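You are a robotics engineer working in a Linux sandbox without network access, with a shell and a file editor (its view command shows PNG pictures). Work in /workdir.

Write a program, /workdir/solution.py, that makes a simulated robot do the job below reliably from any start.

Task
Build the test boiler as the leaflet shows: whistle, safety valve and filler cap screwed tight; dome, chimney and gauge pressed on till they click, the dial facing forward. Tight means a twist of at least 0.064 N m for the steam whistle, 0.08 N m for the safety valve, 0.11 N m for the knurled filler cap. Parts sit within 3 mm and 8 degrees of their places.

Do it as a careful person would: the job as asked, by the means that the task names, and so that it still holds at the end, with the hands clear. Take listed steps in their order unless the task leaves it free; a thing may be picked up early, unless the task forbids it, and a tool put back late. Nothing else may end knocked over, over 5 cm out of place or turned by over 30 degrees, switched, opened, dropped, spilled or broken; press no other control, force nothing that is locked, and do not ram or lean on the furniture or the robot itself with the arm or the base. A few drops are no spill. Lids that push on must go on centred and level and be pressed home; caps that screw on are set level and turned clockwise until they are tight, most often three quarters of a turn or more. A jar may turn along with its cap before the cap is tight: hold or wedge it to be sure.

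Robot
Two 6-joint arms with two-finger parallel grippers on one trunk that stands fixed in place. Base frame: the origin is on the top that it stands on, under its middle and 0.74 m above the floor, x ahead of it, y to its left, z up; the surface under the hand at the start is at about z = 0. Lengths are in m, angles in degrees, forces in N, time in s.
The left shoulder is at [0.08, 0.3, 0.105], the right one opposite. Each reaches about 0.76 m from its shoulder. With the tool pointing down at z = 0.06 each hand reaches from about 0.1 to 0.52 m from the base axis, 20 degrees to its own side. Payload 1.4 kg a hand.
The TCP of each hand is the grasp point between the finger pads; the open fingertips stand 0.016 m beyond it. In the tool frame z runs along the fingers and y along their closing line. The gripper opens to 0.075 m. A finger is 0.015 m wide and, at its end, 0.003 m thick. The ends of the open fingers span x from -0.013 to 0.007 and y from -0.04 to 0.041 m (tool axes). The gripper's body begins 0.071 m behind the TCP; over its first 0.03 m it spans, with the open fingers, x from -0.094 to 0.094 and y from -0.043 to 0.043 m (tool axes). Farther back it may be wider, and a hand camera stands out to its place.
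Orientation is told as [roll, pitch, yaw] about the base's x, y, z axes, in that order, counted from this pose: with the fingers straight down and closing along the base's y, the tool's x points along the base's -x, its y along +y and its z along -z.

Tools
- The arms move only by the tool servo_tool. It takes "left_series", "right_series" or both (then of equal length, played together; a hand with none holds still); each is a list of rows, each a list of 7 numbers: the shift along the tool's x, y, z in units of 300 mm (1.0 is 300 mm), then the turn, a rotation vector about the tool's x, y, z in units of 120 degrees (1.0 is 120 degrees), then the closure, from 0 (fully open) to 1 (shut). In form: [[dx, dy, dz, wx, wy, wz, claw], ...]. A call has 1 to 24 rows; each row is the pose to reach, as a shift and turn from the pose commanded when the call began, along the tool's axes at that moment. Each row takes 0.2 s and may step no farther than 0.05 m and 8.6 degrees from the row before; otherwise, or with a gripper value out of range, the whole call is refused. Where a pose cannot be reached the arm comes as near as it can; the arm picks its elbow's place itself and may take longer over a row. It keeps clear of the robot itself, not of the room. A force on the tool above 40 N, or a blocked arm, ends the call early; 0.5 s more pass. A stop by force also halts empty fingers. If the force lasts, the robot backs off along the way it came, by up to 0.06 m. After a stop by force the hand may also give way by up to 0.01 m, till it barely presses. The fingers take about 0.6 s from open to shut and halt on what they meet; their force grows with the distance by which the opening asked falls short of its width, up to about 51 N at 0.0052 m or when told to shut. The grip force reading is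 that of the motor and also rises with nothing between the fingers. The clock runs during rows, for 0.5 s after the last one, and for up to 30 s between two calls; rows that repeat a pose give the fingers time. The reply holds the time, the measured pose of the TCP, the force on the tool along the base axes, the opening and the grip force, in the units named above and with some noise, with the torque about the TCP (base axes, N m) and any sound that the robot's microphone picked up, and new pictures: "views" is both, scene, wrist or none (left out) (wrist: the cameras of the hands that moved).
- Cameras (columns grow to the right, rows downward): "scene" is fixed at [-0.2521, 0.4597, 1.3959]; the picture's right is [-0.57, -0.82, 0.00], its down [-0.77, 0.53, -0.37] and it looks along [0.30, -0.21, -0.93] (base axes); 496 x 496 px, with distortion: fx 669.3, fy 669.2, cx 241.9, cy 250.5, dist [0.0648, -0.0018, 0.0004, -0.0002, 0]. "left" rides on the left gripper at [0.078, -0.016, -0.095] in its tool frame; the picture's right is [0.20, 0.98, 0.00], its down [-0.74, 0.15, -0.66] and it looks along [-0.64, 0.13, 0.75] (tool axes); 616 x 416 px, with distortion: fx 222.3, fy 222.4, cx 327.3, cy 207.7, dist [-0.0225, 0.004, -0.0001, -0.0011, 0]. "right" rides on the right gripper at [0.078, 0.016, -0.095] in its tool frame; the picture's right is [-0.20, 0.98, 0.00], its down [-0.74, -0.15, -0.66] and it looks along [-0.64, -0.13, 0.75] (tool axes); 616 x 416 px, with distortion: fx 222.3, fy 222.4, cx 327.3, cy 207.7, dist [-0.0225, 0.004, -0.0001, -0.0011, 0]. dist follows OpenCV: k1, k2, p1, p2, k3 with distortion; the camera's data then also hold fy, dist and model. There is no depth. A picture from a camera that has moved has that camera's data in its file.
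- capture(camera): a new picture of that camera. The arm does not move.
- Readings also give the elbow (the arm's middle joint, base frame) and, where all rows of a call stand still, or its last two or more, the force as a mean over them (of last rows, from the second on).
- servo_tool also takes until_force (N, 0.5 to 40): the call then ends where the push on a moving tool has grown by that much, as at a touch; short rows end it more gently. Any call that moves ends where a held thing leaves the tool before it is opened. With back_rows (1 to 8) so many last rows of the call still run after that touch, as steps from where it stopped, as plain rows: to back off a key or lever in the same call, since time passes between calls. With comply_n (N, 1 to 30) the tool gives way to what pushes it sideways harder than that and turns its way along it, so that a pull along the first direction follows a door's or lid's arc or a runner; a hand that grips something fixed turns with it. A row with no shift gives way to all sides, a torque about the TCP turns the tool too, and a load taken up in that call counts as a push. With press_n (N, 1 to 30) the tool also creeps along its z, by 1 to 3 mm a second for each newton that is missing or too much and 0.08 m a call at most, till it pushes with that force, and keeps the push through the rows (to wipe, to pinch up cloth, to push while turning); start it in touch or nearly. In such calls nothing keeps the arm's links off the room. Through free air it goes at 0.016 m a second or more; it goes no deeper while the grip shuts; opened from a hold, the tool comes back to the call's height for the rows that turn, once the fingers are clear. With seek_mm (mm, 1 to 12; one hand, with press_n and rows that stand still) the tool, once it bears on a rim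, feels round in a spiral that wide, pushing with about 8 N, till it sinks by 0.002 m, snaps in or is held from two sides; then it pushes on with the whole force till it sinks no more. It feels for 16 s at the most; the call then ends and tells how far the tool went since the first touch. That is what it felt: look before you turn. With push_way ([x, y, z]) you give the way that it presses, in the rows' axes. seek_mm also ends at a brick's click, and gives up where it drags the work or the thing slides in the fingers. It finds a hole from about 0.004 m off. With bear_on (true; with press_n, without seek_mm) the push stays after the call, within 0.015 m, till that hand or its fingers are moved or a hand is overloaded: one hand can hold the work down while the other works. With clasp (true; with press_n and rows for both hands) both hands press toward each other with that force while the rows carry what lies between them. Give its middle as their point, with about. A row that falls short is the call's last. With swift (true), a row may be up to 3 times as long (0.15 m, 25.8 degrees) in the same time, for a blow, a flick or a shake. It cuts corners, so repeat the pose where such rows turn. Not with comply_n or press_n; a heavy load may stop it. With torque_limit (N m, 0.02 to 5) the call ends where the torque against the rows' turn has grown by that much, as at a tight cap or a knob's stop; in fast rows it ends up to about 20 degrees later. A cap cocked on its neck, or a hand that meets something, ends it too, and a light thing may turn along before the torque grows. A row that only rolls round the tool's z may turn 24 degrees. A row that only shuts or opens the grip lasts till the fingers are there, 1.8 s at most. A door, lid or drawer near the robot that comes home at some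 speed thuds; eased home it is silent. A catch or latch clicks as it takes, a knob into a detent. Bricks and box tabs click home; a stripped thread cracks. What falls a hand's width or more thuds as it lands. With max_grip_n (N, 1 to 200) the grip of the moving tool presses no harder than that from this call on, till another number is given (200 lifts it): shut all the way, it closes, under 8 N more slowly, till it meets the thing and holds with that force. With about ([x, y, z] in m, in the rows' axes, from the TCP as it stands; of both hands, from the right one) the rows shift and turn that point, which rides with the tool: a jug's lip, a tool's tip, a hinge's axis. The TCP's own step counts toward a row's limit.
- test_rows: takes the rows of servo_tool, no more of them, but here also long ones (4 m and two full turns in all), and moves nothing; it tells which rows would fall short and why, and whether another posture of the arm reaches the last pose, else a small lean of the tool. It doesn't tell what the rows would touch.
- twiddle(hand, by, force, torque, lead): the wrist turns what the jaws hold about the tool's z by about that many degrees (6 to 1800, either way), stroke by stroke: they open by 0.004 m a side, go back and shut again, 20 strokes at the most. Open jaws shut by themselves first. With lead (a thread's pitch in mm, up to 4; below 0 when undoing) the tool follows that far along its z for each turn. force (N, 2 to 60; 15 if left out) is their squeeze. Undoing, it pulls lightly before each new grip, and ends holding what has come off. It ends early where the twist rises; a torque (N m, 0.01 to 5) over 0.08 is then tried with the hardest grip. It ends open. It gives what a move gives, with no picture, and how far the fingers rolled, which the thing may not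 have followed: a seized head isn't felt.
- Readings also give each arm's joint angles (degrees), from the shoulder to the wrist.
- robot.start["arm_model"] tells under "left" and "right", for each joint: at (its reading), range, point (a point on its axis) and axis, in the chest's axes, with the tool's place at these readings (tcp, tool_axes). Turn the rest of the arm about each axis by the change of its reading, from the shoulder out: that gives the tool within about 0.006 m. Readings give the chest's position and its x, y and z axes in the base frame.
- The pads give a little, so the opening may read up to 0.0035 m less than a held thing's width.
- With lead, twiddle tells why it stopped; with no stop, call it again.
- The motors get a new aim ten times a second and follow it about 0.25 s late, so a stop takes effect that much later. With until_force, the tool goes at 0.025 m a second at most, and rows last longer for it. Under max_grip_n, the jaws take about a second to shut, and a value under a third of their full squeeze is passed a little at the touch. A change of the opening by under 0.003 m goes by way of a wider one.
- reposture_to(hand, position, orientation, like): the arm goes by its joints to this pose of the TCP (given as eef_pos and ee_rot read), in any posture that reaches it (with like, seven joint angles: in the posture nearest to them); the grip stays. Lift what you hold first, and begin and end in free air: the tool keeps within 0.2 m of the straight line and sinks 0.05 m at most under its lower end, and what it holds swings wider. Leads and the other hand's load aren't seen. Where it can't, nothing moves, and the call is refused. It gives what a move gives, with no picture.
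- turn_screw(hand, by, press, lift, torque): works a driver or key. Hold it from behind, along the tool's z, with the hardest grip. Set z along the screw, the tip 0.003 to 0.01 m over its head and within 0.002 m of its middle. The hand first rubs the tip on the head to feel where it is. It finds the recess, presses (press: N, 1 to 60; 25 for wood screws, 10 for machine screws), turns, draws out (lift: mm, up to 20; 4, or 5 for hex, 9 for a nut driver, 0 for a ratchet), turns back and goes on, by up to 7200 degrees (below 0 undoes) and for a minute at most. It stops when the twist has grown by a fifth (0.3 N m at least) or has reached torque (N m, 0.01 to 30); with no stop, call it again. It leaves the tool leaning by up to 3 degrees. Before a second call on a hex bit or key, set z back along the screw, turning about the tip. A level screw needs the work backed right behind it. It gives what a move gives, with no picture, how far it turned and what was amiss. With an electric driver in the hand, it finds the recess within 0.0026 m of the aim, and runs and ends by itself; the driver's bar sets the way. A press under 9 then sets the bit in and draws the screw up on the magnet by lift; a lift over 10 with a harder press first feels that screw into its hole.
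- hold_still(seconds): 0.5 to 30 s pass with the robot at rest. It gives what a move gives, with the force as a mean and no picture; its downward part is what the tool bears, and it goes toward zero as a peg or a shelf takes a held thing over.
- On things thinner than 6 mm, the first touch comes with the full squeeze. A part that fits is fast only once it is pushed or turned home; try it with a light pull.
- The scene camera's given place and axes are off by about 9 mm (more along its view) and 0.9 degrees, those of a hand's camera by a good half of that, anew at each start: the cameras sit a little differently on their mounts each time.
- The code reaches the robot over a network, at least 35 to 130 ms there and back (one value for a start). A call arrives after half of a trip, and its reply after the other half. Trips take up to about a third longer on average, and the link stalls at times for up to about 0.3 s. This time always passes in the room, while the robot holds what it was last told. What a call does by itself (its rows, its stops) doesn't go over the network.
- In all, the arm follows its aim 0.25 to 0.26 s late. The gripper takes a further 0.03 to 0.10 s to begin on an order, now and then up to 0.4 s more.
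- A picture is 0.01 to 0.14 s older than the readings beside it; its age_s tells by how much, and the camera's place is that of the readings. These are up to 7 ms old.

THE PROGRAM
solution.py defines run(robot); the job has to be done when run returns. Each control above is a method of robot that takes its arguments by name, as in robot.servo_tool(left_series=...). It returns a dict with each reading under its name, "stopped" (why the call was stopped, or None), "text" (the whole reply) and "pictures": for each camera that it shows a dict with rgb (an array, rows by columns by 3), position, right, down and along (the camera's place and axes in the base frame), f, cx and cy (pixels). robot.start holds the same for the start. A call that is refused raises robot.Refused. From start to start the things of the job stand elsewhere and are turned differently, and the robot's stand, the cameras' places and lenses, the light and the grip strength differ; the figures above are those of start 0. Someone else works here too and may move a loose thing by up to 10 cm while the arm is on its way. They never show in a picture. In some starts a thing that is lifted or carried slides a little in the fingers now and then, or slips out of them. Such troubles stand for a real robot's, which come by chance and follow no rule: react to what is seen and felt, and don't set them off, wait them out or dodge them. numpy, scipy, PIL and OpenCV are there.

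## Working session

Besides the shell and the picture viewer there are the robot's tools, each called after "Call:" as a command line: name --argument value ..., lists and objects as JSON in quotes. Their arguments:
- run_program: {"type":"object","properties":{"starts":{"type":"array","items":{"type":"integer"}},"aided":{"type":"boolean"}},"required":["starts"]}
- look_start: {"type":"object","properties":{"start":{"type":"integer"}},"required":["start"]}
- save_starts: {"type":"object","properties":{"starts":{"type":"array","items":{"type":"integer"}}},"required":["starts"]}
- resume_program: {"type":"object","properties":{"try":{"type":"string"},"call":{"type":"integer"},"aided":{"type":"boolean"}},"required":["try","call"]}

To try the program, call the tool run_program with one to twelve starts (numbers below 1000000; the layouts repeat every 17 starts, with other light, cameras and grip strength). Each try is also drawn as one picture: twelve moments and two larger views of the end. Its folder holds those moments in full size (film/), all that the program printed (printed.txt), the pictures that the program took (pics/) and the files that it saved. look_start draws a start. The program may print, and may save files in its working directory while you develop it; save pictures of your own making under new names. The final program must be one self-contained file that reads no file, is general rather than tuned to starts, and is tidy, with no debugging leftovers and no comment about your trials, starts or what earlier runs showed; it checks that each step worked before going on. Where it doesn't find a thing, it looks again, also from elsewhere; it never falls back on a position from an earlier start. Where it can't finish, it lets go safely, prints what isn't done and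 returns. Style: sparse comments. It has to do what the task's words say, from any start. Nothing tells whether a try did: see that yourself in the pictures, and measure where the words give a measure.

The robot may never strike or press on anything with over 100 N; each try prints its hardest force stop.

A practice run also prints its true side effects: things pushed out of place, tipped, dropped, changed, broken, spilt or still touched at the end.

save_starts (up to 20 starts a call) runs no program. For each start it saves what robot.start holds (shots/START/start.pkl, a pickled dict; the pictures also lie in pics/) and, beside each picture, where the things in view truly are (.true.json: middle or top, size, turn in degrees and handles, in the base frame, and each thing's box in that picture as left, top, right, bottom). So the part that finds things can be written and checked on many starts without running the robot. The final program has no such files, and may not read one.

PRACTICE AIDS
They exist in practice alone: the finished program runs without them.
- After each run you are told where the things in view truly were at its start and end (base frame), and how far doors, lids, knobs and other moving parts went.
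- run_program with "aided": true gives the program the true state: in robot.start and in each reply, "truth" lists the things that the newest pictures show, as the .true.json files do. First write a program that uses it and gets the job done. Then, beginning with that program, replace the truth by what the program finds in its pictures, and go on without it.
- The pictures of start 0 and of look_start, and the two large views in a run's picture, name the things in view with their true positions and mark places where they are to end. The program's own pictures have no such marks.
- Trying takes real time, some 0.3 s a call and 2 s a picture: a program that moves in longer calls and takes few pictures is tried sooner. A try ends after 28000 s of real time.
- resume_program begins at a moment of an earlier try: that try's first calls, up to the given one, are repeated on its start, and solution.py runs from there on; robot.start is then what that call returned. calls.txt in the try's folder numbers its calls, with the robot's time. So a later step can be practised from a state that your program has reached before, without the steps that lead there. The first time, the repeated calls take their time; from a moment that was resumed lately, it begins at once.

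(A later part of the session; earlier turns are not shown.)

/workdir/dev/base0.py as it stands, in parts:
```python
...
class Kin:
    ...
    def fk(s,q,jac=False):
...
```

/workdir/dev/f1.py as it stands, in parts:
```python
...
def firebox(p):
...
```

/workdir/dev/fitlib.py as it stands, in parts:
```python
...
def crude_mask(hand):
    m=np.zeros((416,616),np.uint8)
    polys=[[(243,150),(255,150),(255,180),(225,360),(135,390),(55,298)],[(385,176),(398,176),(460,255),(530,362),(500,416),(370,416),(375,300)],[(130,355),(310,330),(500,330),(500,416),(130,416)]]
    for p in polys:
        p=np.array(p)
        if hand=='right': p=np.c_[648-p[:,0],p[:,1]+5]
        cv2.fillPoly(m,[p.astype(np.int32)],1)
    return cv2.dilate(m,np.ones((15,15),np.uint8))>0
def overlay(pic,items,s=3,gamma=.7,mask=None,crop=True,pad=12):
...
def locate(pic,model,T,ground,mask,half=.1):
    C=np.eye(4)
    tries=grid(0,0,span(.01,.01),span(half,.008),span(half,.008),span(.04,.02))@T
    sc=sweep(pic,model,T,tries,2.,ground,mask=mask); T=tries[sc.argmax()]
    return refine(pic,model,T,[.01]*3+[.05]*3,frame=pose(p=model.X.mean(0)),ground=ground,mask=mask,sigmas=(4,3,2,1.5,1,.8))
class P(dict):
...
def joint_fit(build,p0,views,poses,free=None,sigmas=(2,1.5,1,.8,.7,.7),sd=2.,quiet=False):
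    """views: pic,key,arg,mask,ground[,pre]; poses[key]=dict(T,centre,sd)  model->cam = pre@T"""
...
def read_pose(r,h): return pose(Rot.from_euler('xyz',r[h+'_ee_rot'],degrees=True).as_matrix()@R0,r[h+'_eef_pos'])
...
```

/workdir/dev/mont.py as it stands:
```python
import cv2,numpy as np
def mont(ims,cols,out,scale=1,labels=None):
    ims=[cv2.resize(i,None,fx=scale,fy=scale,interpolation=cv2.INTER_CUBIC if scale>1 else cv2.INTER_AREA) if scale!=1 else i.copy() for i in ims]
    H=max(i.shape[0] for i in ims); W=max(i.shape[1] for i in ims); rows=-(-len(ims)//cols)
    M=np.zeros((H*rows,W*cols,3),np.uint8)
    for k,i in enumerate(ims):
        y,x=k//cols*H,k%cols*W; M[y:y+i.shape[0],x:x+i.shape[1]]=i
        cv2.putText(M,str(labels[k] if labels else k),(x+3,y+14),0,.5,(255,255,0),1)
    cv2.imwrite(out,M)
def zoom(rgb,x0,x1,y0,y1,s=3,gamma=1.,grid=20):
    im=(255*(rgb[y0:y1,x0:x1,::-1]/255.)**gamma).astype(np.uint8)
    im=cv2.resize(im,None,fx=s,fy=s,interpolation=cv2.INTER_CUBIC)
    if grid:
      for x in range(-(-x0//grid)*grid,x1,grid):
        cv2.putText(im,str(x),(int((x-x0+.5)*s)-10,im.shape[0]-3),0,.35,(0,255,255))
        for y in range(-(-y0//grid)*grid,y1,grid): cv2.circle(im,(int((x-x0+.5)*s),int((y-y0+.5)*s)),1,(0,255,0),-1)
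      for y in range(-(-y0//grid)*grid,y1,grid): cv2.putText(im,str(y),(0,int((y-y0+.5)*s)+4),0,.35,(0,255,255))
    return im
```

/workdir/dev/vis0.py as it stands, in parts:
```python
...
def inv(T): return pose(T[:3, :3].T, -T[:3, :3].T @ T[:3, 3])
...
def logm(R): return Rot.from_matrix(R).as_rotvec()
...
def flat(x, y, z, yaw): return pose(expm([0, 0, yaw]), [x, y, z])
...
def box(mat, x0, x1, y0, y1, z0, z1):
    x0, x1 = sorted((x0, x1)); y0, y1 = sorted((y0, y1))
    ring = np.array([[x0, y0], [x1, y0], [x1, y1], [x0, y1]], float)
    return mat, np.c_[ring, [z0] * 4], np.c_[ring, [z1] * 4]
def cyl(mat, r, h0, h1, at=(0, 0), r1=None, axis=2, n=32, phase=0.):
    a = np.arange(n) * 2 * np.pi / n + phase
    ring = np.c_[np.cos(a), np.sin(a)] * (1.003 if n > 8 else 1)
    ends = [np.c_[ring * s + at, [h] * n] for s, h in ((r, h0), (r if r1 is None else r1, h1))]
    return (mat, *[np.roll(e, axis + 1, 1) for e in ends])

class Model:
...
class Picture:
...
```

View /workdir/v/a.png

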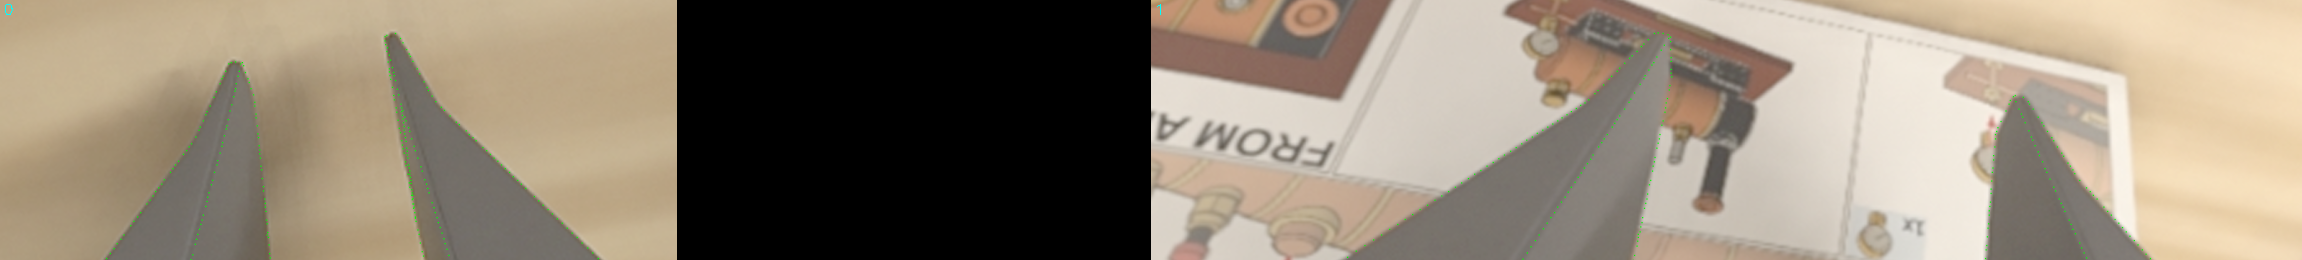

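```bash
cd /workdir/dev
cat > f7.py <<'E'
from f1 import *
import base0
p,_=pickle.load(open('fb_fit.pkl','rb')); p.update(lip=3,lip2=3,zl=42.8)
def fb2(p): return [s for k,s in enumerate(firebox(p)) if k!=13]
m=Model(fb2(P(p))); F=flat(.185,.195,0,-np.pi/2)
_,poses=pickle.load(open('fing_fit.pkl','rb'))
d=pickle.load(open('../shots/0/start.pkl','rb')); kin=base0.Kin(d,'left')
out=[]
for run in ('008','006'):
  log=pickle.load(open(f'../runs/{run}_start0/log.pkl','rb'))
  for l in log:
    r=l['r']
    if l['h']!='left' or not r['pictures'] or l['tag'] in('view','side'): continue
    pic=Picture(r['pictures']['left']); mask=crude_mask('left'); TC=poses[0,'left']['T']
    T,sc,H,n=locate(pic,m,TC@inv(read_pose(r,'left'))@F,'table',mask)
    true=F@inv(T)@TC; rd=read_pose(r,'left'); q=np.radians(np.array(r['left_joint angles'])[kin.idx])
    e=np.r_[true[:3,3]-rd[:3,3],logm(true[:3,:3]@rd[:3,:3].T)]; J=kin.fk(q,True)[2]
    print(l['tag'][:4],round(sc,2),(e*[1e3,1e3,1e3,57.3,57.3,57.3]).round(1),'dq',np.degrees(np.linalg.solve(J,e)).round(2),'q',np.degrees(q).round(),'lag',np.degrees(q-l['qc']).round(1))
    out.append((q,l['qc'],rd,true,H,T))
pickle.dump(out,open('err0.pkl','wb'))
E
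python3 f7.py
```

```text
cal 0.59 [0.7 6.6 1.9 1.5 2.1 1.2] dq [-1.46  1.75 -1.51  2.3   0.4  -0.3 ] q [ 26.  -9. 113.  76.  89.  25.] lag [-0.8  0.2 -0.8  0.9 -1.1 -1.1]
cal 0.6 [0.6 5.9 1.4 1.6 1.9 1. ] dq [-1.13  1.66 -1.37  2.07  0.58 -0.14] q [ 26.  -9. 114.  75.  90.  26.] lag [-0.1  0.1  0.2  0.  -0.   0.1]
cal 0.53 [0.2 5.6 1.6 1.6 1.9 1. ] dq [-0.96  1.73 -1.55  2.25  0.64  0.01] q [ 25.  -7. 122.  65.  90.  26.] lag [ 0.3 -0.9 -0.7  1.2  0.1  0.7]
cal 0.53 [0.9 6.2 1.  1.5 1.8 1.1] dq [-1.22  1.71 -1.41  2.    0.58 -0.14] q [ 25.  -6. 123.  64.  90.  25.] lag [-0.2  0.1  0.2 -0.  -0.  -0.1]
cal 0.54 [4.1 9.7 1.2 2.4 0.9 1.4] dq [-1.54  1.16 -1.17  2.44  0.87 -0.16] q [ 49.   5. 101.  74.  90.  10.] lag [-0.4 -0.7  0.8 -1.  -0.1  0.9]
cal 0.54 [3.3 9.7 1.3 2.6 1.  1.1] dq [-1.35  1.24 -1.21  2.6   0.92 -0.28] q [ 50.   6. 100.  75.  90.  10.] lag [-0.1  0.2  0.3 -0.  -0.   0.1]
cal 0.49 [ 5.8 11.7  1.1  2.9  0.7  1.5] dq [-1.87  1.11 -0.93  2.65  0.82 -0.35] q [ 60.   6. 100.  75.  90. -18.] lag [-0.7  0.5 -0.   0.   0.1  1.1]
cal 0.5 [ 5.  11.   1.2  2.7  0.7  1.1] dq [-1.61  0.95 -0.81  2.52  0.76 -0.54] q [ 60.   6. 100.  75.  90. -20.] lag [-0.1  0.5  0.2  0.   0.1  0. ]
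cal 0.52 [ 1.1  0.3  0.3 -0.1  2.4  0.7] dq [-0.09  2.46 -1.39  1.32  0.1   0.58] q [ -5. -19. 121.  77.  90.  33.] lag [ 0.5  0.6 -0.8 -0.9  0.4 -1.1]
cal 0.55 [ 0.2  0.3  0.9 -0.1  2.4  0.9] dq [-0.1   2.21 -1.29  1.44  0.18  0.84] q [ -6. -20. 122.  78.  90.  34.] lag [-0.2  0.   0.2  0.   0.1  0.1]
cal 0.55 [ 1.2  2.2 -1.   0.3  2.3  1.2] dq [-0.55  2.31 -0.88  0.87  0.37  0.68] q [ -1. -30. 127.  82.  90.  74.] lag [-0.6  0.6 -0.9 -0.8  0.1 -1. ]
cal 0.55 [-0.1  1.3 -0.7  0.4  2.4  1. ] dq [-0.14  2.14 -0.8   1.03  0.41  0.82] q [ -0. -30. 128.  83.  90.  75.] lag [0.  0.2 0.2 0.1 0.1 0.1]
cal 0.57 [0.2 9.1 1.2 1.3 1.6 1.4] dq [-2.37  1.04 -0.63  1.67  0.26 -1.01] q [ 31. -16. 120.  78.  90. -27.] lag [-0.5 -0.1  0.9  0.9  0.   1.2]
cal 0.58 [0.6 8.2 0.9 1.3 1.4 0.9] dq [-1.92  1.02 -0.61  1.49  0.4  -0.98] q [ 31. -15. 119.  77.  90. -28.] lag [-0.2 -0.   0.2  0.2  0.1 -0. ]
cal 0.57 [3.7 7.  2.8 1.8 1.1 1. ] dq [-1.48  1.46 -1.53  2.05  0.77 -0.33] q [ 39.   1. 107.  81. 101.  40.] lag [-0.7 -0.7  1.1 -1.1 -1.  -1.1]
cal 0.55 [3.3 7.  2.6 2.  1.  1. ] dq [-1.32  1.38 -1.41  2.04  0.92 -0.12] q [ 40.   2. 106.  82. 102.  41.] lag [-0.1  0.3  0.1 -0.   0.   0. ]
cal 0.6 [-0.7  3.7  0.6  0.9  2.6  1. ] dq [-0.77  2.04 -1.36  2.01  0.49  0.24] q [ 10. -14. 120.  72.  76.  11.] lag [ 0.6  0.8 -0.9  0.9  1.2  1.3]
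cal 0.59 [-0.4  3.8  0.6  0.8  2.6  1. ] dq [-0.93  2.05 -1.35  1.95  0.38  0.11] q [  9. -15. 121.  72.  75.   9.] lag [-0.2  0.1  0.1  0.   0.  -0. ]
cal 0.45 [ 2.6 12.1 -2.9  2.   0.6  0.9] dq [-3.18 -0.43  0.69  0.97 -0.06 -2.47] q [ 61. -35. 120.  84. 110.  58.] lag [-1.1  0.3  1.2 -1.1 -1.5 -1.6]
cal 0.44 [ 2.4 12.5 -2.6  2.1  0.5  1. ] dq [-3.01 -0.5   0.66  1.1   0.11 -2.19] q [ 62. -36. 119.  85. 112.  59.] lag [-0.2 -0.1  0.2 -0.  -0.1 -0.2]
cal 0.55 [2.2 4.6 3.  1.8 1.8 0.9] dq [-0.76  2.   -2.12  2.48  0.92  0.26] q [ 22.   3. 114.  73.  87.  22.] lag [ 0.6 -0.9  1.4  0.1  1.1  1. ]
cal 0.56 [2.6 4.9 2.9 1.6 1.8 1. ] dq [-0.95  1.97 -2.12  2.43  0.8   0.22] q [ 22.   4. 113.  73.  86.  22.] lag [0.  0.4 0.1 0.1 0.1 0. ]
ax0 0.49 [0.5 7.7 1.  1.6 1.6 1.1] dq [-1.73  1.15 -0.75  1.78  0.57 -0.59] q [ 31. -15. 121.  75.  89.  31.] lag [-0.7  0.7 -0.7  1.  -1.1 -1.1]
ax0 0.49 [-0.5  6.1  1.6  1.7  1.5  0.9] dq [-1.04  1.12 -0.89  1.91  0.68 -0.11] q [ 31. -14. 121.  74.  89.  30.] lag [ 0.4 -0.6  1.   0.8 -1.1  0.3]
ax0 0.49 [0.9 8.  0.6 1.6 1.5 1.1] dq [-1.77  1.14 -0.69  1.68  0.63 -0.64] q [ 31. -15. 121.  75.  89.  31.] lag [-0.7  1.  -0.8  0.4 -1.1 -1. ]
ax0 0.49 [0.9 7.8 0.7 1.7 1.3 1.2] dq [-1.73  0.98 -0.61  1.64  0.68 -0.52] q [ 33. -18. 123.  75.  89.  33.] lag [-0.7  0.8 -0.9 -0.2 -1.1 -1. ]
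ax0 0.49 [-0.4  6.4  1.2  1.7  1.3  1. ] dq [-1.13  0.98 -0.71  1.77  0.71 -0.11] q [ 32. -17. 123.  75.  89.  32.] lag [ 0.3 -0.7  0.8  0.4 -1.   0.5]
ax1 0.5 [-0.4  6.5  1.1  1.7  1.3  1. ] dq [-1.16  0.96 -0.68  1.74  0.7  -0.12] q [ 32. -17. 123.  75.  89.  32.] lag [ 0.3 -0.6  0.8  0.4 -1.   0.5]
ax1 0.48 [-0.2  5.9  1.2  1.5  1.5  1. ] dq [-1.21  1.14 -0.8   1.69  0.58 -0.16] q [ 29. -17. 123.  75.  89.  30.] lag [ 0.4  0.6 -0.2  0.1 -1.   0.9]
ax1 0.49 [0.3 7.8 1.1 1.7 1.4 1.2] dq [-1.64  0.99 -0.7   1.76  0.72 -0.42] q [ 31. -17. 123.  75.  89.  31.] lag [-0.8 -0.7  0.7  0.4 -1.  -1.1]
ax1 0.49 [0.3 7.9 1.4 1.8 1.4 1.2] dq [-1.58  0.98 -0.75  1.93  0.74 -0.36] q [ 34. -15. 122.  74.  89.  34.] lag [-0.8 -0.8  1.4  0.6 -1.  -1. ]
ax1 0.49 [-0.1  6.4  1.   1.7  1.5  1. ] dq [-1.18  1.13 -0.76  1.78  0.67 -0.15] q [ 32. -16. 122.  75.  89.  33.] lag [ 0.5  0.6  0.2  0.4 -1.   0.9]
ax2 0.49 [-0.2  6.4  1.   1.7  1.4  0.9] dq [-1.13  1.1  -0.75  1.77  0.69 -0.17] q [ 32. -16. 122.  75.  89.  33.] lag [ 0.4  0.6  0.2  0.4 -1.   0.9]
ax2 0.49 [0.7 6.5 0.3 1.6 1.3 1. ] dq [-1.3   1.08 -0.6   1.46  0.68 -0.3 ] q [ 32. -16. 120.  76.  89.  33.] lag [ 0.3  0.6  1.2 -1.  -1.   0.7]
ax2 0.48 [-0.   6.8  1.2  1.8  1.6  1. ] dq [-1.3   1.21 -0.86  1.92  0.66 -0.28] q [ 32. -16. 121.  75.  89.  32.] lag [ 0.2  0.5 -1.   1.1 -0.9  0.6]
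ax2 0.48 [-0.3  6.9  1.   1.8  1.6  1. ] dq [-1.24  1.19 -0.81  1.89  0.68 -0.27] q [ 32. -16. 123.  73.  89.  32.] lag [ 0.2  0.4 -1.   1.1 -0.9  0.6]
ax2 0.48 [0.9 6.3 0.4 1.6 1.2 1. ] dq [-1.29  1.12 -0.66  1.43  0.69 -0.3 ] q [ 32. -16. 123.  73.  89.  32.] lag [ 0.1  0.5  1.3 -1.1 -0.9  0.6]
dith 0.48 [0.5 7.2 0.8 1.7 1.4 0.9] dq [-1.39  1.17 -0.76  1.71  0.75 -0.47] q [ 32. -16. 122.  74.  90.  32.] lag [-0.1  0.3 -0.   0.1  0.1  0. ]
dith 0.48 [0.7 7.7 0.7 1.8 1.3 1.1] dq [-1.54  1.09 -0.69  1.67  0.8  -0.46] q [ 32. -16. 122.  74.  90.  32.] lag [-0.1 -0.1 -0.  -0.  -0.  -0.2]
dith 0.49 [0.3 7.5 0.9 1.7 1.4 1. ] dq [-1.45  1.07 -0.72  1.74  0.75 -0.45] q [ 32. -16. 122.  74.  90.  32.] lag [ 0.   0.1 -0.   0.1  0.1  0.1]
```

```bash
cd /workdir/dev; cat > f8.py <<'E'
from fitlib import *
import base0
d=pickle.load(open('../shots/0/start.pkl','rb')); kin=base0.Kin(d,'left')
out=pickle.load(open('err0.pkl','rb')); out=out[:22]+out[22::3]
def feats(q,qc):
    p,R,J=kin.fk(q,True); F={}
    F['off']=J*.03
    F['base']=np.vstack([np.eye(3),np.zeros((3,3))])*.01
    F['brot']=np.vstack([np.cross(np.eye(3)[:2],p-kin.pt[0]).T,np.eye(3)[:,:2]])*.01
    F['tool']=np.block([[R*.01,np.zeros((3,3))],[np.zeros((3,3)),R*.02]])
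    F['gain']=J*(q-np.radians([0,0,110,75,90,0]))*.03
    F['ecc']=np.c_[J*np.sin(q),J*np.cos(q)]*.03
    F['ecc2']=np.c_[J*np.sin(2*q),J*np.cos(2*q)]*.01
    F['play']=J*np.clip((q-qc)/np.radians(.5),-1,1)*.004
    pw=p-R[:,2]*.15-R[:,0]*.044
    tq=np.array([J[2,k]+J[3:,k]@np.cross(pw-p,[0,0,1]) for k in range(6)])
    F['grav']=J*tq*.1
    return F
W=np.array([1/.0004]*3+[1/.002]*3)
Y=[np.r_[t[:3,3]-rd[:3,3],logm(t[:3,:3]@rd[:3,:3].T)] for q,qc,rd,t,H,T in out]; FF=[feats(o[0],o[1]) for o in out]
for keys in (['off'],['off','base'],['off','tool'],['off','gain'],['off','grav'],['off','ecc'],['off','base','play'],['off','gain','play'],['off','gain','grav','play'],['off','base','grav','play'],['off','ecc','grav','play'],['off','ecc','ecc2','grav','play'],['off','base','tool','grav','play'],list(FF[0])):
    A=np.array([np.hstack([F[k] for k in keys])*W[:,None] for F in FF]); y=np.array(Y)*W; n=A.shape[2]
    fit=lambda ix: np.linalg.solve(np.einsum('nij,nik->jk',A[ix],A[ix])+np.eye(n),np.einsum('nij,ni->j',A[ix],y[ix]))
    x=fit(np.arange(len(A))); res=(y-A@x)/W
    loo=np.array([(y[i]-A[i]@fit([j for j in range(len(A)) if j//2!=i//2]))/W for i in range(22)])
    s=np.array([1e3]*3+[57.3]*3); print('+'.join(keys),(res.std(0)*s).round(2),(np.sqrt((loo**2).mean(0))*s).round(2))
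    if keys in(['off','gain','grav','play'],['off','base','grav','play']): print(x.round(2))
E
python3 f8.py
```

```text
off [1.43 2.76 1.58 0.28 0.22 0.17] [2.18 3.31 1.92 0.34 0.25 0.21]
off+base [1.13 0.61 0.37 0.25 0.14 0.17] [1.56 0.73 0.43 0.3  0.12 0.19]
off+tool [1.51 2.06 1.53 0.29 0.28 0.18] [2.19 2.86 1.84 0.42 0.35 0.21]
off+gain [1.53 2.18 1.32 0.35 0.2  0.3 ] [2.38 2.99 1.48 0.46 0.23 0.44]
off+grav [1.42 2.52 1.29 0.36 0.21 0.18] [2.12 3.29 1.58 0.41 0.22 0.21]
off+ecc [1.49 2.14 1.35 0.34 0.21 0.29] [2.54 3.16 1.45 0.45 0.23 0.68]
off+base+play [0.96 0.52 0.31 0.26 0.15 0.1 ] [1.42 0.7  0.4  0.33 0.12 0.11]
off+gain+play [1.48 2.11 1.31 0.36 0.2  0.27] [2.39 3.03 1.51 0.47 0.23 0.4 ]
off+gain+grav+play [1.24 1.78 1.33 0.38 0.2  0.26] [2.15 2.93 1.68 0.44 0.24 0.4 ]
[-0.53  2.97 -3.87  1.09  0.32 -0.18 -0.4   1.79 -0.61 -0.3   0.21  0.13  0.    2.81 -4.07 -2.11  0.01 -0.01  0.88  0.46  0.44  0.51 -0.47  0.66]
off+base+grav+play [0.88 0.42 0.33 0.23 0.16 0.1 ] [1.37 0.52 0.48 0.33 0.14 0.11]
[ 0.09 -0.39 -1.06  1.85  0.32  0.69  0.99  0.13 -0.39  0.   -0.32 -0.87 -2.22 -1.5  -0.    0.87  0.19  0.2   0.46  0.29  0.52]
off+ecc+grav+play [1.23 1.7  1.35 0.37 0.22 0.26] [2.29 3.17 1.65 0.45 0.29 0.6 ]
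off+ecc+ecc2+grav+play [1.23 1.63 1.36 0.37 0.22 0.26] [2.46 3.17 1.65 0.45 0.31 0.79]
off+base+tool+grav+play [0.54 0.36 0.32 0.22 0.14 0.1 ] [0.8  0.52 0.45 0.34 0.11 0.12]
off+base+brot+tool+gain+ecc+ecc2+play+grav [0.37 0.31 0.33 0.09 0.12 0.09] [0.7  0.5  0.46 0.18 0.17 0.14]
```

```bash
cd /workdir
python3 - <<'E'
import sys; sys.path.insert(0,'dev')
from mont import *; import pickle
log=pickle.load(open('runs/005_start0/log.pkl','rb'))
g=lambda k: log[k][3]['pictures'][log[k][0]]['rgb']
mont([zoom(g(15),170,470,25,145,6,.8,0),zoom(g(16),170,470,50,180,6,.7,0)],1,'v/a.png')
E
```

```text
(no output)
```

View /workdir/v/a.png

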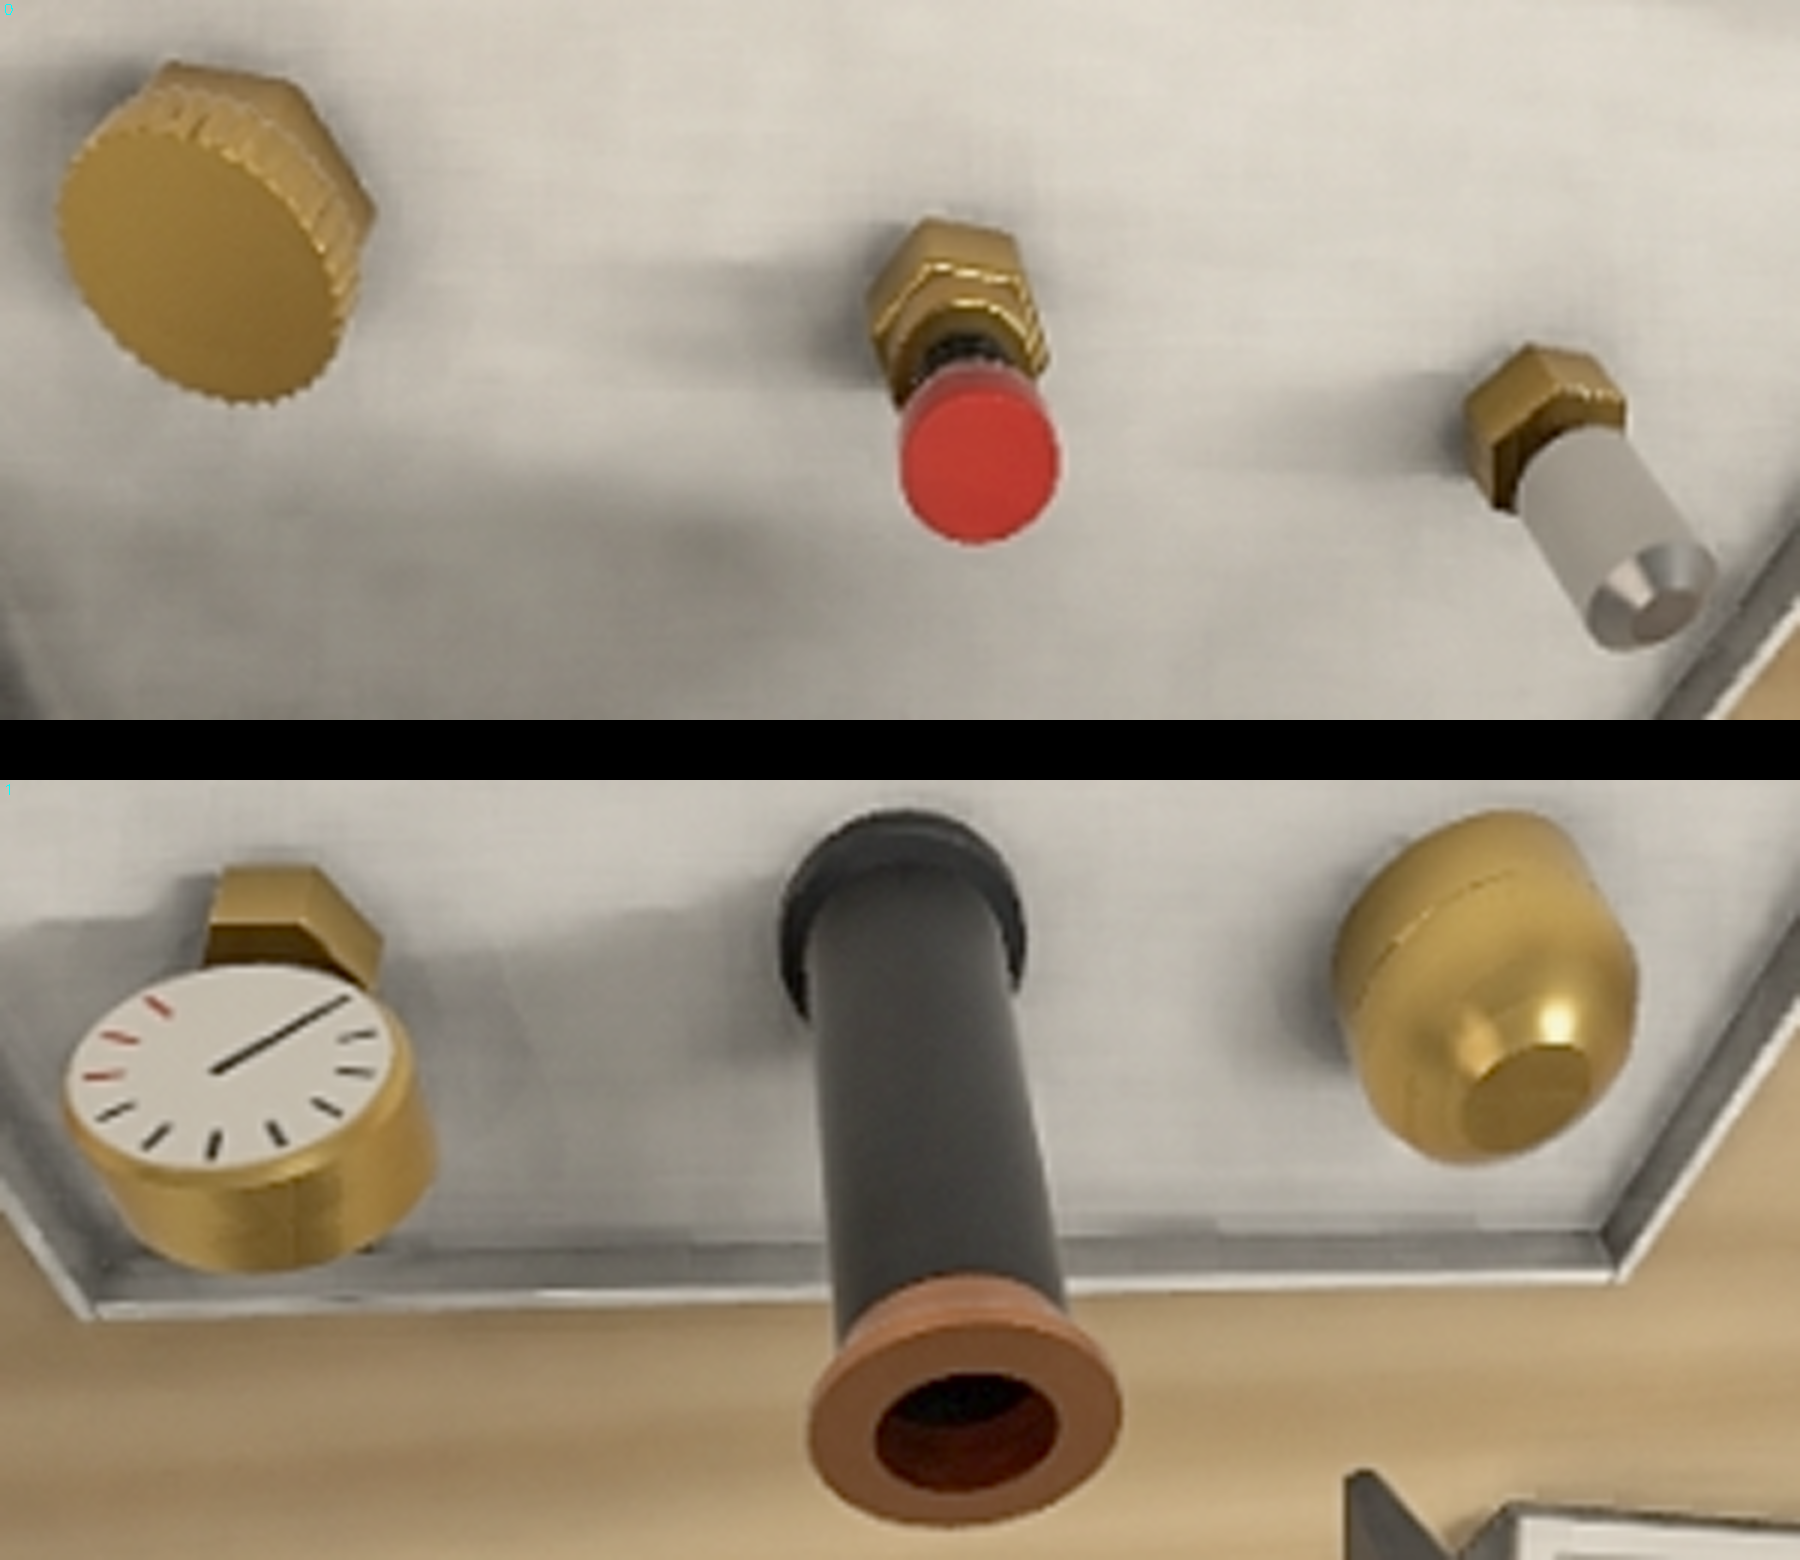

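```bash
cd /workdir/dev; cat > f9.py <<'E'
from fitlib import *
H6=np.pi/6
def hexa(af,z0,z1): return cyl('brass',af/2/np.cos(H6),z0,z1,n=6,phase=H6)
def parts(p):
    return dict(
    whistle=[hexa(p.wa,0,p.wh),cyl('brass',p.wn,p.wh,p.wz1,n=16),cyl('steel',p.wr,p.wz1,p.wz2),cyl('steel',p.wr,p.wz2,p.wz3,r1=p.wr2)],
    valve=[hexa(p.va,0,p.vh),cyl('brass',p.vr1,p.vh,p.vz1),cyl('black',p.vr2,p.vz1,p.vz2,n=16),cyl('red',p.vr3,p.vz2,p.vz3)],
    cap=[hexa(p.ca,0,p.ch),cyl('brass',p.cr,p.ch,p.cz)],
    dome=[cyl('brass',p.dr,0,p.dz0),cyl('brass',p.dr,p.dz0,p.dz1,r1=p.dr1),cyl('brass',p.dr1,p.dz1,p.dz2,r1=p.dr2)],
    chimney=[cyl('black',p.kr0,0,p.kz0),cyl('black',p.kr1,p.kz0,p.kz1),cyl('copper',p.kr2,p.kz1,p.kz2,r1=p.kr3),cyl('black',p.kr4,p.kz2,p.kz2+.02)],
    gauge=[hexa(p.ga,0,p.gh),cyl('brass',3,p.gh,p.gz-p.gr+1,n=12),cyl('brass',p.gr,p.gy0,p.gy1,(p.gz,0),axis=1),cyl('white',p.gr2,p.gy0-p.gd,p.gy0,(p.gz,0),axis=1)])
AT=dict(whistle=(-66,-38),valve=(0,-38),cap=(66,-38),dome=(-66,38),chimney=(0,38),gauge=(66,38))
def tray(p):
    S=[box('tray',-110,110,-85,85,0,4)]
    for s in(-1,1): S+=[box('tray',-110,110,s*85,s*(85-p.tw),4,p.th),box('tray',s*110,s*(110-p.tw),-85+p.tw,85-p.tw,4,p.th)]
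    for k,v in parts(p).items(): S+=[(m,a+[*AT[k],4],b+[*AT[k],4]) for m,a,b in v]
    return S
p0=dict(tw=2,th=13,wa=14,wh=11,wn=3,wz1=16,wr=5.5,wz2=36,wz3=39,wr2=3,va=16,vh=11,vr1=6,vz1=17,vr2=3.5,vz2=27,vr3=6.5,vz3=32,ca=19,ch=11,cr=11,cz=19,dr=15,dz0=18,dz1=24,dr1=12.5,dz2=28,dr2=7,
 kr0=13,kz0=6,kr1=10.5,kz1=65,kr2=12,kz2=72,kr3=14,kr4=8,ga=15.6,gh=10,gz=29,gr=16,gy0=-6,gy1=6,gr2=14.5,gd=.5)
if __name__=='__main__':
    log=pickle.load(open('../runs/005_start0/log.pkl','rb')); _,fp=pickle.load(open('fing_fit.pkl','rb'))
    m=Model(tray(P(p0))); F=flat(.174,-.09,0,np.radians(-95)); views=[]; poses={}
    for k in (14,15,16,17):
        r=log[k][3]; pic=Picture(r['pictures']['right']); mask=crude_mask('right'); T0=fp[0,'right']['T']@inv(read_pose(r,'right'))@F
        T,sc,H,n=locate(pic,m,T0,'table',mask); views.append(dict(pic=pic,key=k,mask=mask,ground='table')); poses[k]=dict(T=T,centre=T,sd=[.01]*3+[.05]*3)
    p=joint_fit(tray,p0,views,poses,[k for k in p0 if k not in('wn','wz3','vz3','cz','dz2','kz2')],sigmas=(3,2,2,1.5,1.5,1,1,.8,.7,.7),sd=2)
    print([round(v['score'],2) for v in views]); pickle.dump(p,open('parts_fit.pkl','wb'))
    o=lambda v,a: overlay(v['pic'],[(v['model'],v['T'])],mask=v['mask'],s=4,crop=False)[a[2]*4:a[3]*4,a[0]*4:a[1]*4]
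    mont([o(views[1],(170,470,25,145)),o(views[2],(170,470,50,180))],1,'../v/a.png')
E
python3 f9.py
```

```text
tw=2.69, th=12.30, wa=13.83, wh=10.65(0.3), wz1=14.52(0.4), wr=5.94, wz2=35.84, wr2=3.06, va=14.41, vh=10.54(0.4), vr1=7.12, vz1=16.19(0.4), vr2=4.75, vz2=27.94(0.4), vr3=7.02, ca=18.34(0.3), ch=9.13(0.9), cr=10.68, dr=14.75, dz0=17.47(0.6), dz1=22.49(0.3), dr1=13.09, dr2=6.99, kr0=13.82, kz0=0.61, kr1=10.71, kz1=64.12(0.3), kr2=11.17, kr3=13.90, kr4=8.04, ga=14.74, gh=9.89(0.3), gz=29.35, gr=15.23, gy0=-6.61, gy1=5.47, gr2=14.67, gd=-0.12
[np.float64(0.62), np.float64(0.55), np.float64(0.61), np.float64(0.63)]
```

View /workdir/v/a.png

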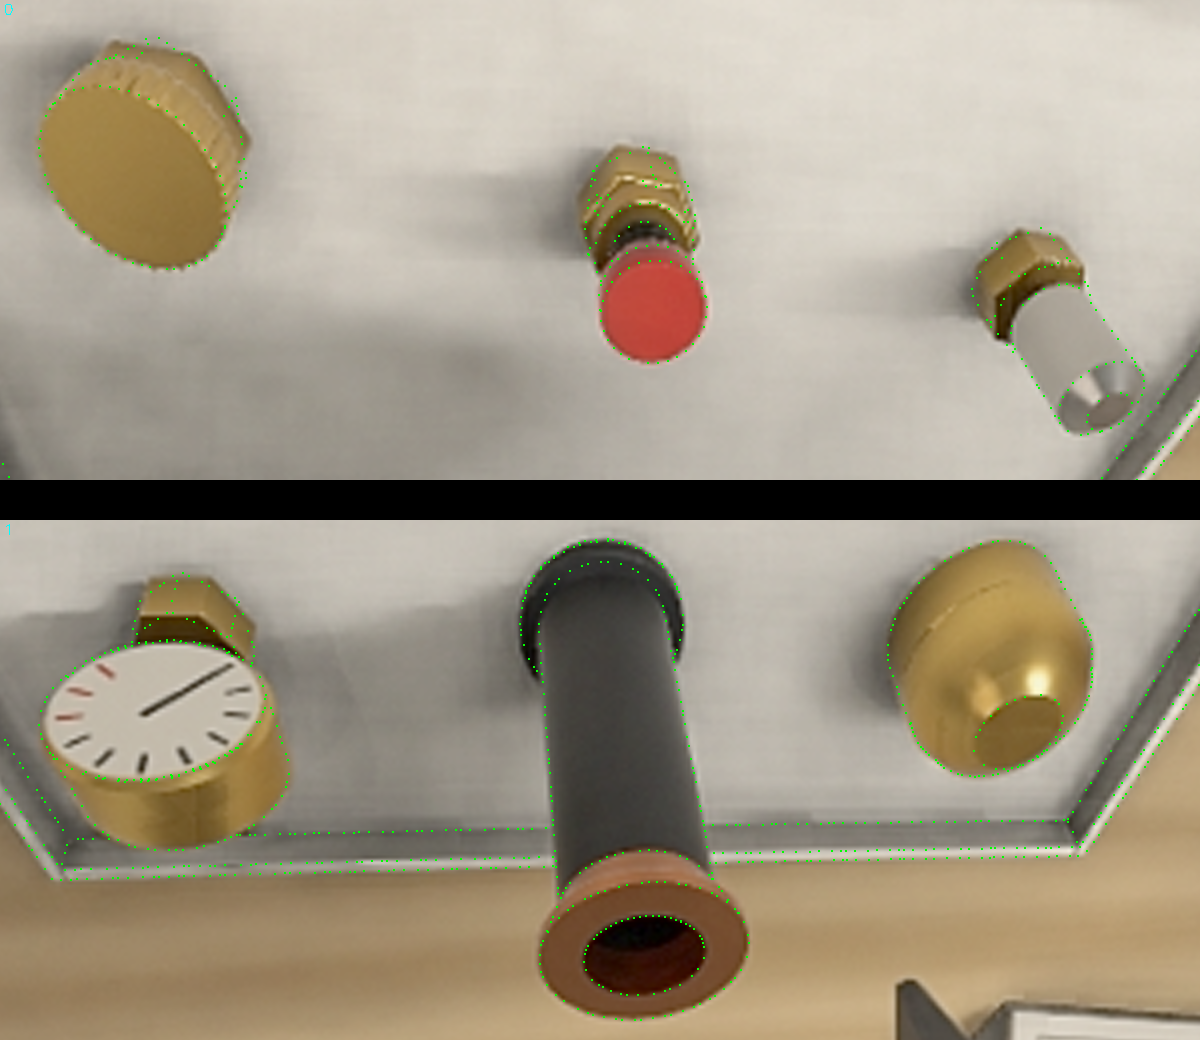

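```bash
cd /workdir/dev; sed -i 's/phase=H6/phase=0/; s/kz0=6/kz0=3/' f9.py; sed -i "s/cyl('black',p.kr0,0,p.kz0),/cyl('black',p.kr0,0,p.kz0),cyl('black',p.kr0,p.kz0,p.kz00,r1=p.kr1),/; s/cyl('black',p.kr1,p.kz0,p.kz1)/cyl('black',p.kr1,p.kz00,p.kz1)/; s/kz0=3/kz0=3,kz00=7/" f9.py; python3 f9.py
```

```text
tw=2.69, th=12.28, wa=13.95, wh=10.20(0.3), wz1=14.47(0.4), wr=5.94, wz2=35.78, wr2=3.07, va=15.54, vh=10.70(0.3), vr1=7.18, vz1=16.21(0.4), vr2=4.77, vz2=27.96(0.4), vr3=7.01, ca=18.24, ch=9.56(0.8), cr=10.66, dr=14.77, dz0=17.42(0.5), dz1=22.46(0.3), dr1=13.11, dr2=6.97, kr0=13.92, kz0=0.86, kz00=3.87(0.3), kr1=10.76, kz1=63.98(0.3), kr2=11.10, kr3=13.90, kr4=8.04, ga=15.51, gh=10.22(0.3), gz=29.38, gr=15.26, gy0=-6.70, gy1=5.43, gr2=14.77, gd=-0.22
[np.float64(0.64), np.float64(0.58), np.float64(0.62), np.float64(0.65)]
```

View /workdir/v/a.png

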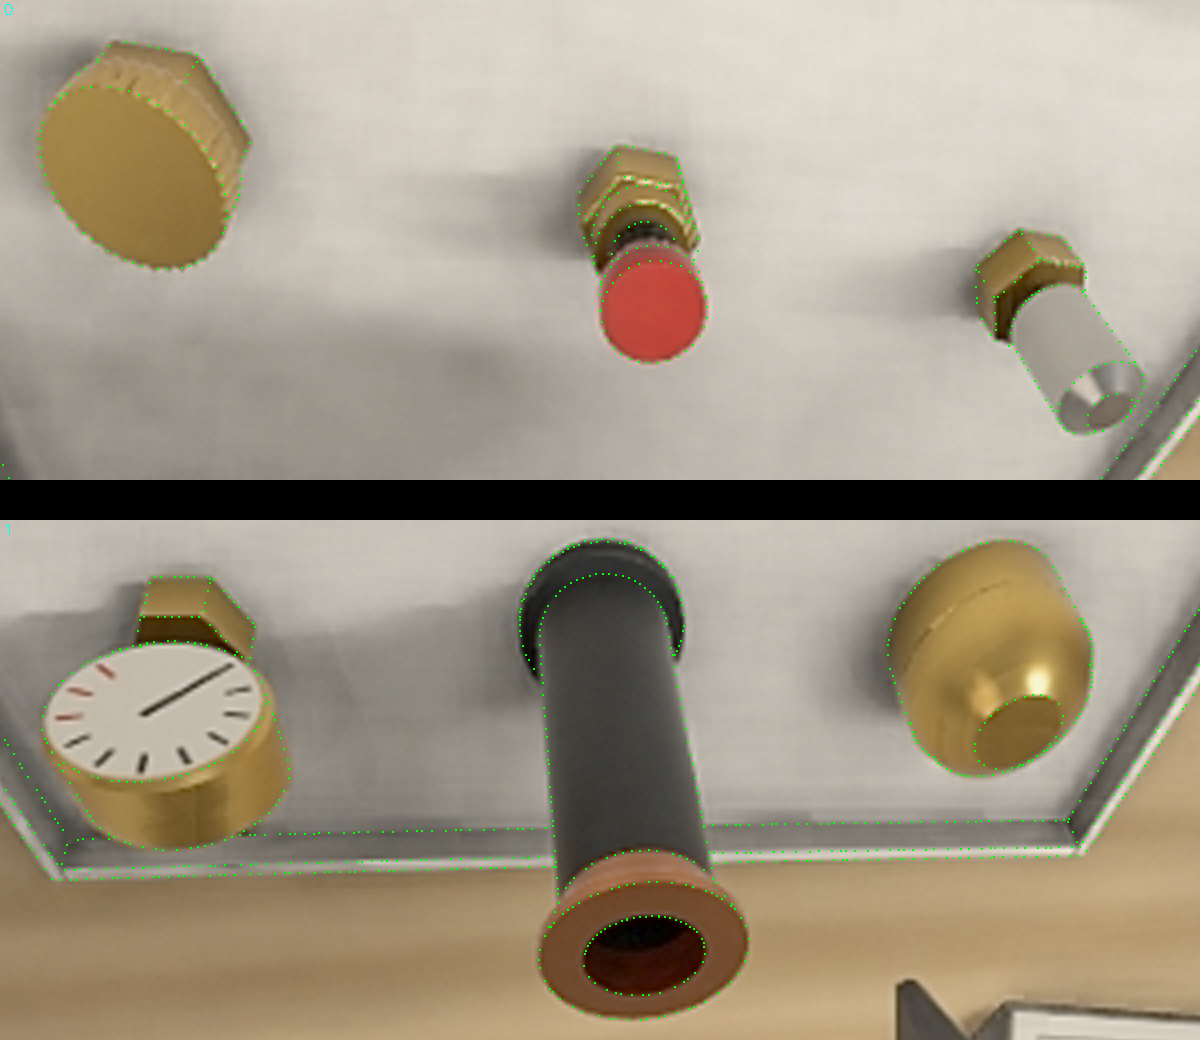

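```bash
cd /workdir/dev
python3 - <<'E'
from base0 import *
d=pickle.load(open('../shots/0/start.pkl','rb')); k=Kin(d,'left')
log=[l for r in('006','008') for l in pickle.load(open(f'../runs/{r}_start0/log.pkl','rb')) if l['h']=='left' and l['tag']!='side']
X=[];Y=[]
for l in log:
    r=l['r']; q=np.radians(np.array(r['left_joint angles'])[k.idx]); J=k.fk(q,True)[2]
    X.append(J.T@np.r_[r['left_wrist_force'],r['left_moment']]); Y.append(np.degrees(q-l['qc']))
X=np.array(X);Y=np.array(Y)
for j in range(6):
    c=np.polyfit(Y[:,j],X[:,j],1); print(j,'Kp',round(c[0]*57.3,1),'off',round(c[1],3),'resid deg',round(np.std(X[:,j]-np.polyval(c,Y[:,j]))/c[0],2))
print([l['r']['text'] for l in log if l['tag']=='hold'][0][:600])
E
```

```text
0 Kp 15.4 off 0.023 resid deg 0.46
1 Kp -5.6 off 0.073 resid deg -1.76
2 Kp 36.0 off -0.084 resid deg 0.36
3 Kp -4.3 off -0.015 resid deg -4.13
4 Kp -0.4 off -0.038 resid deg -27.12
5 Kp 3.3 off 0.006 resid deg 0.89
time_s: 4.3
left_eef_pos: [0.1838, 0.195, 0.1122]
left_ee_rot: [-0.5, 1.4, -0.4]
left_wrist_force: [2.6, 0.3, 0.4]
left_mean force: [2.27, -0.34, 1.03]
left_moment: [0.0, 0.07, -0.07]
left_finger_gap: 0.0751
left_grip_force: 0.1
left_joint angles: [31.2, -15.4, 0.0, 121.0, 75.3, 88.9, 30.8]
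left_elbow: [0.0186, 0.3232, 0.3594]
right_eef_pos: [0.4007, -0.2925, 0.1225]
right_ee_rot: [1.1, 0.1, -0.5]
right_wrist_force: [0.2, 0.3, 0.0]
right_mean force: [0.25, 0.03, 0.12]
right_moment: [0.03, -0.02, 0.03]
right_finger_gap: 0.0751
right_grip_force: 0.0
right_joint angles: [0.6, 25.5, 0.0, 73.8, 80.
```

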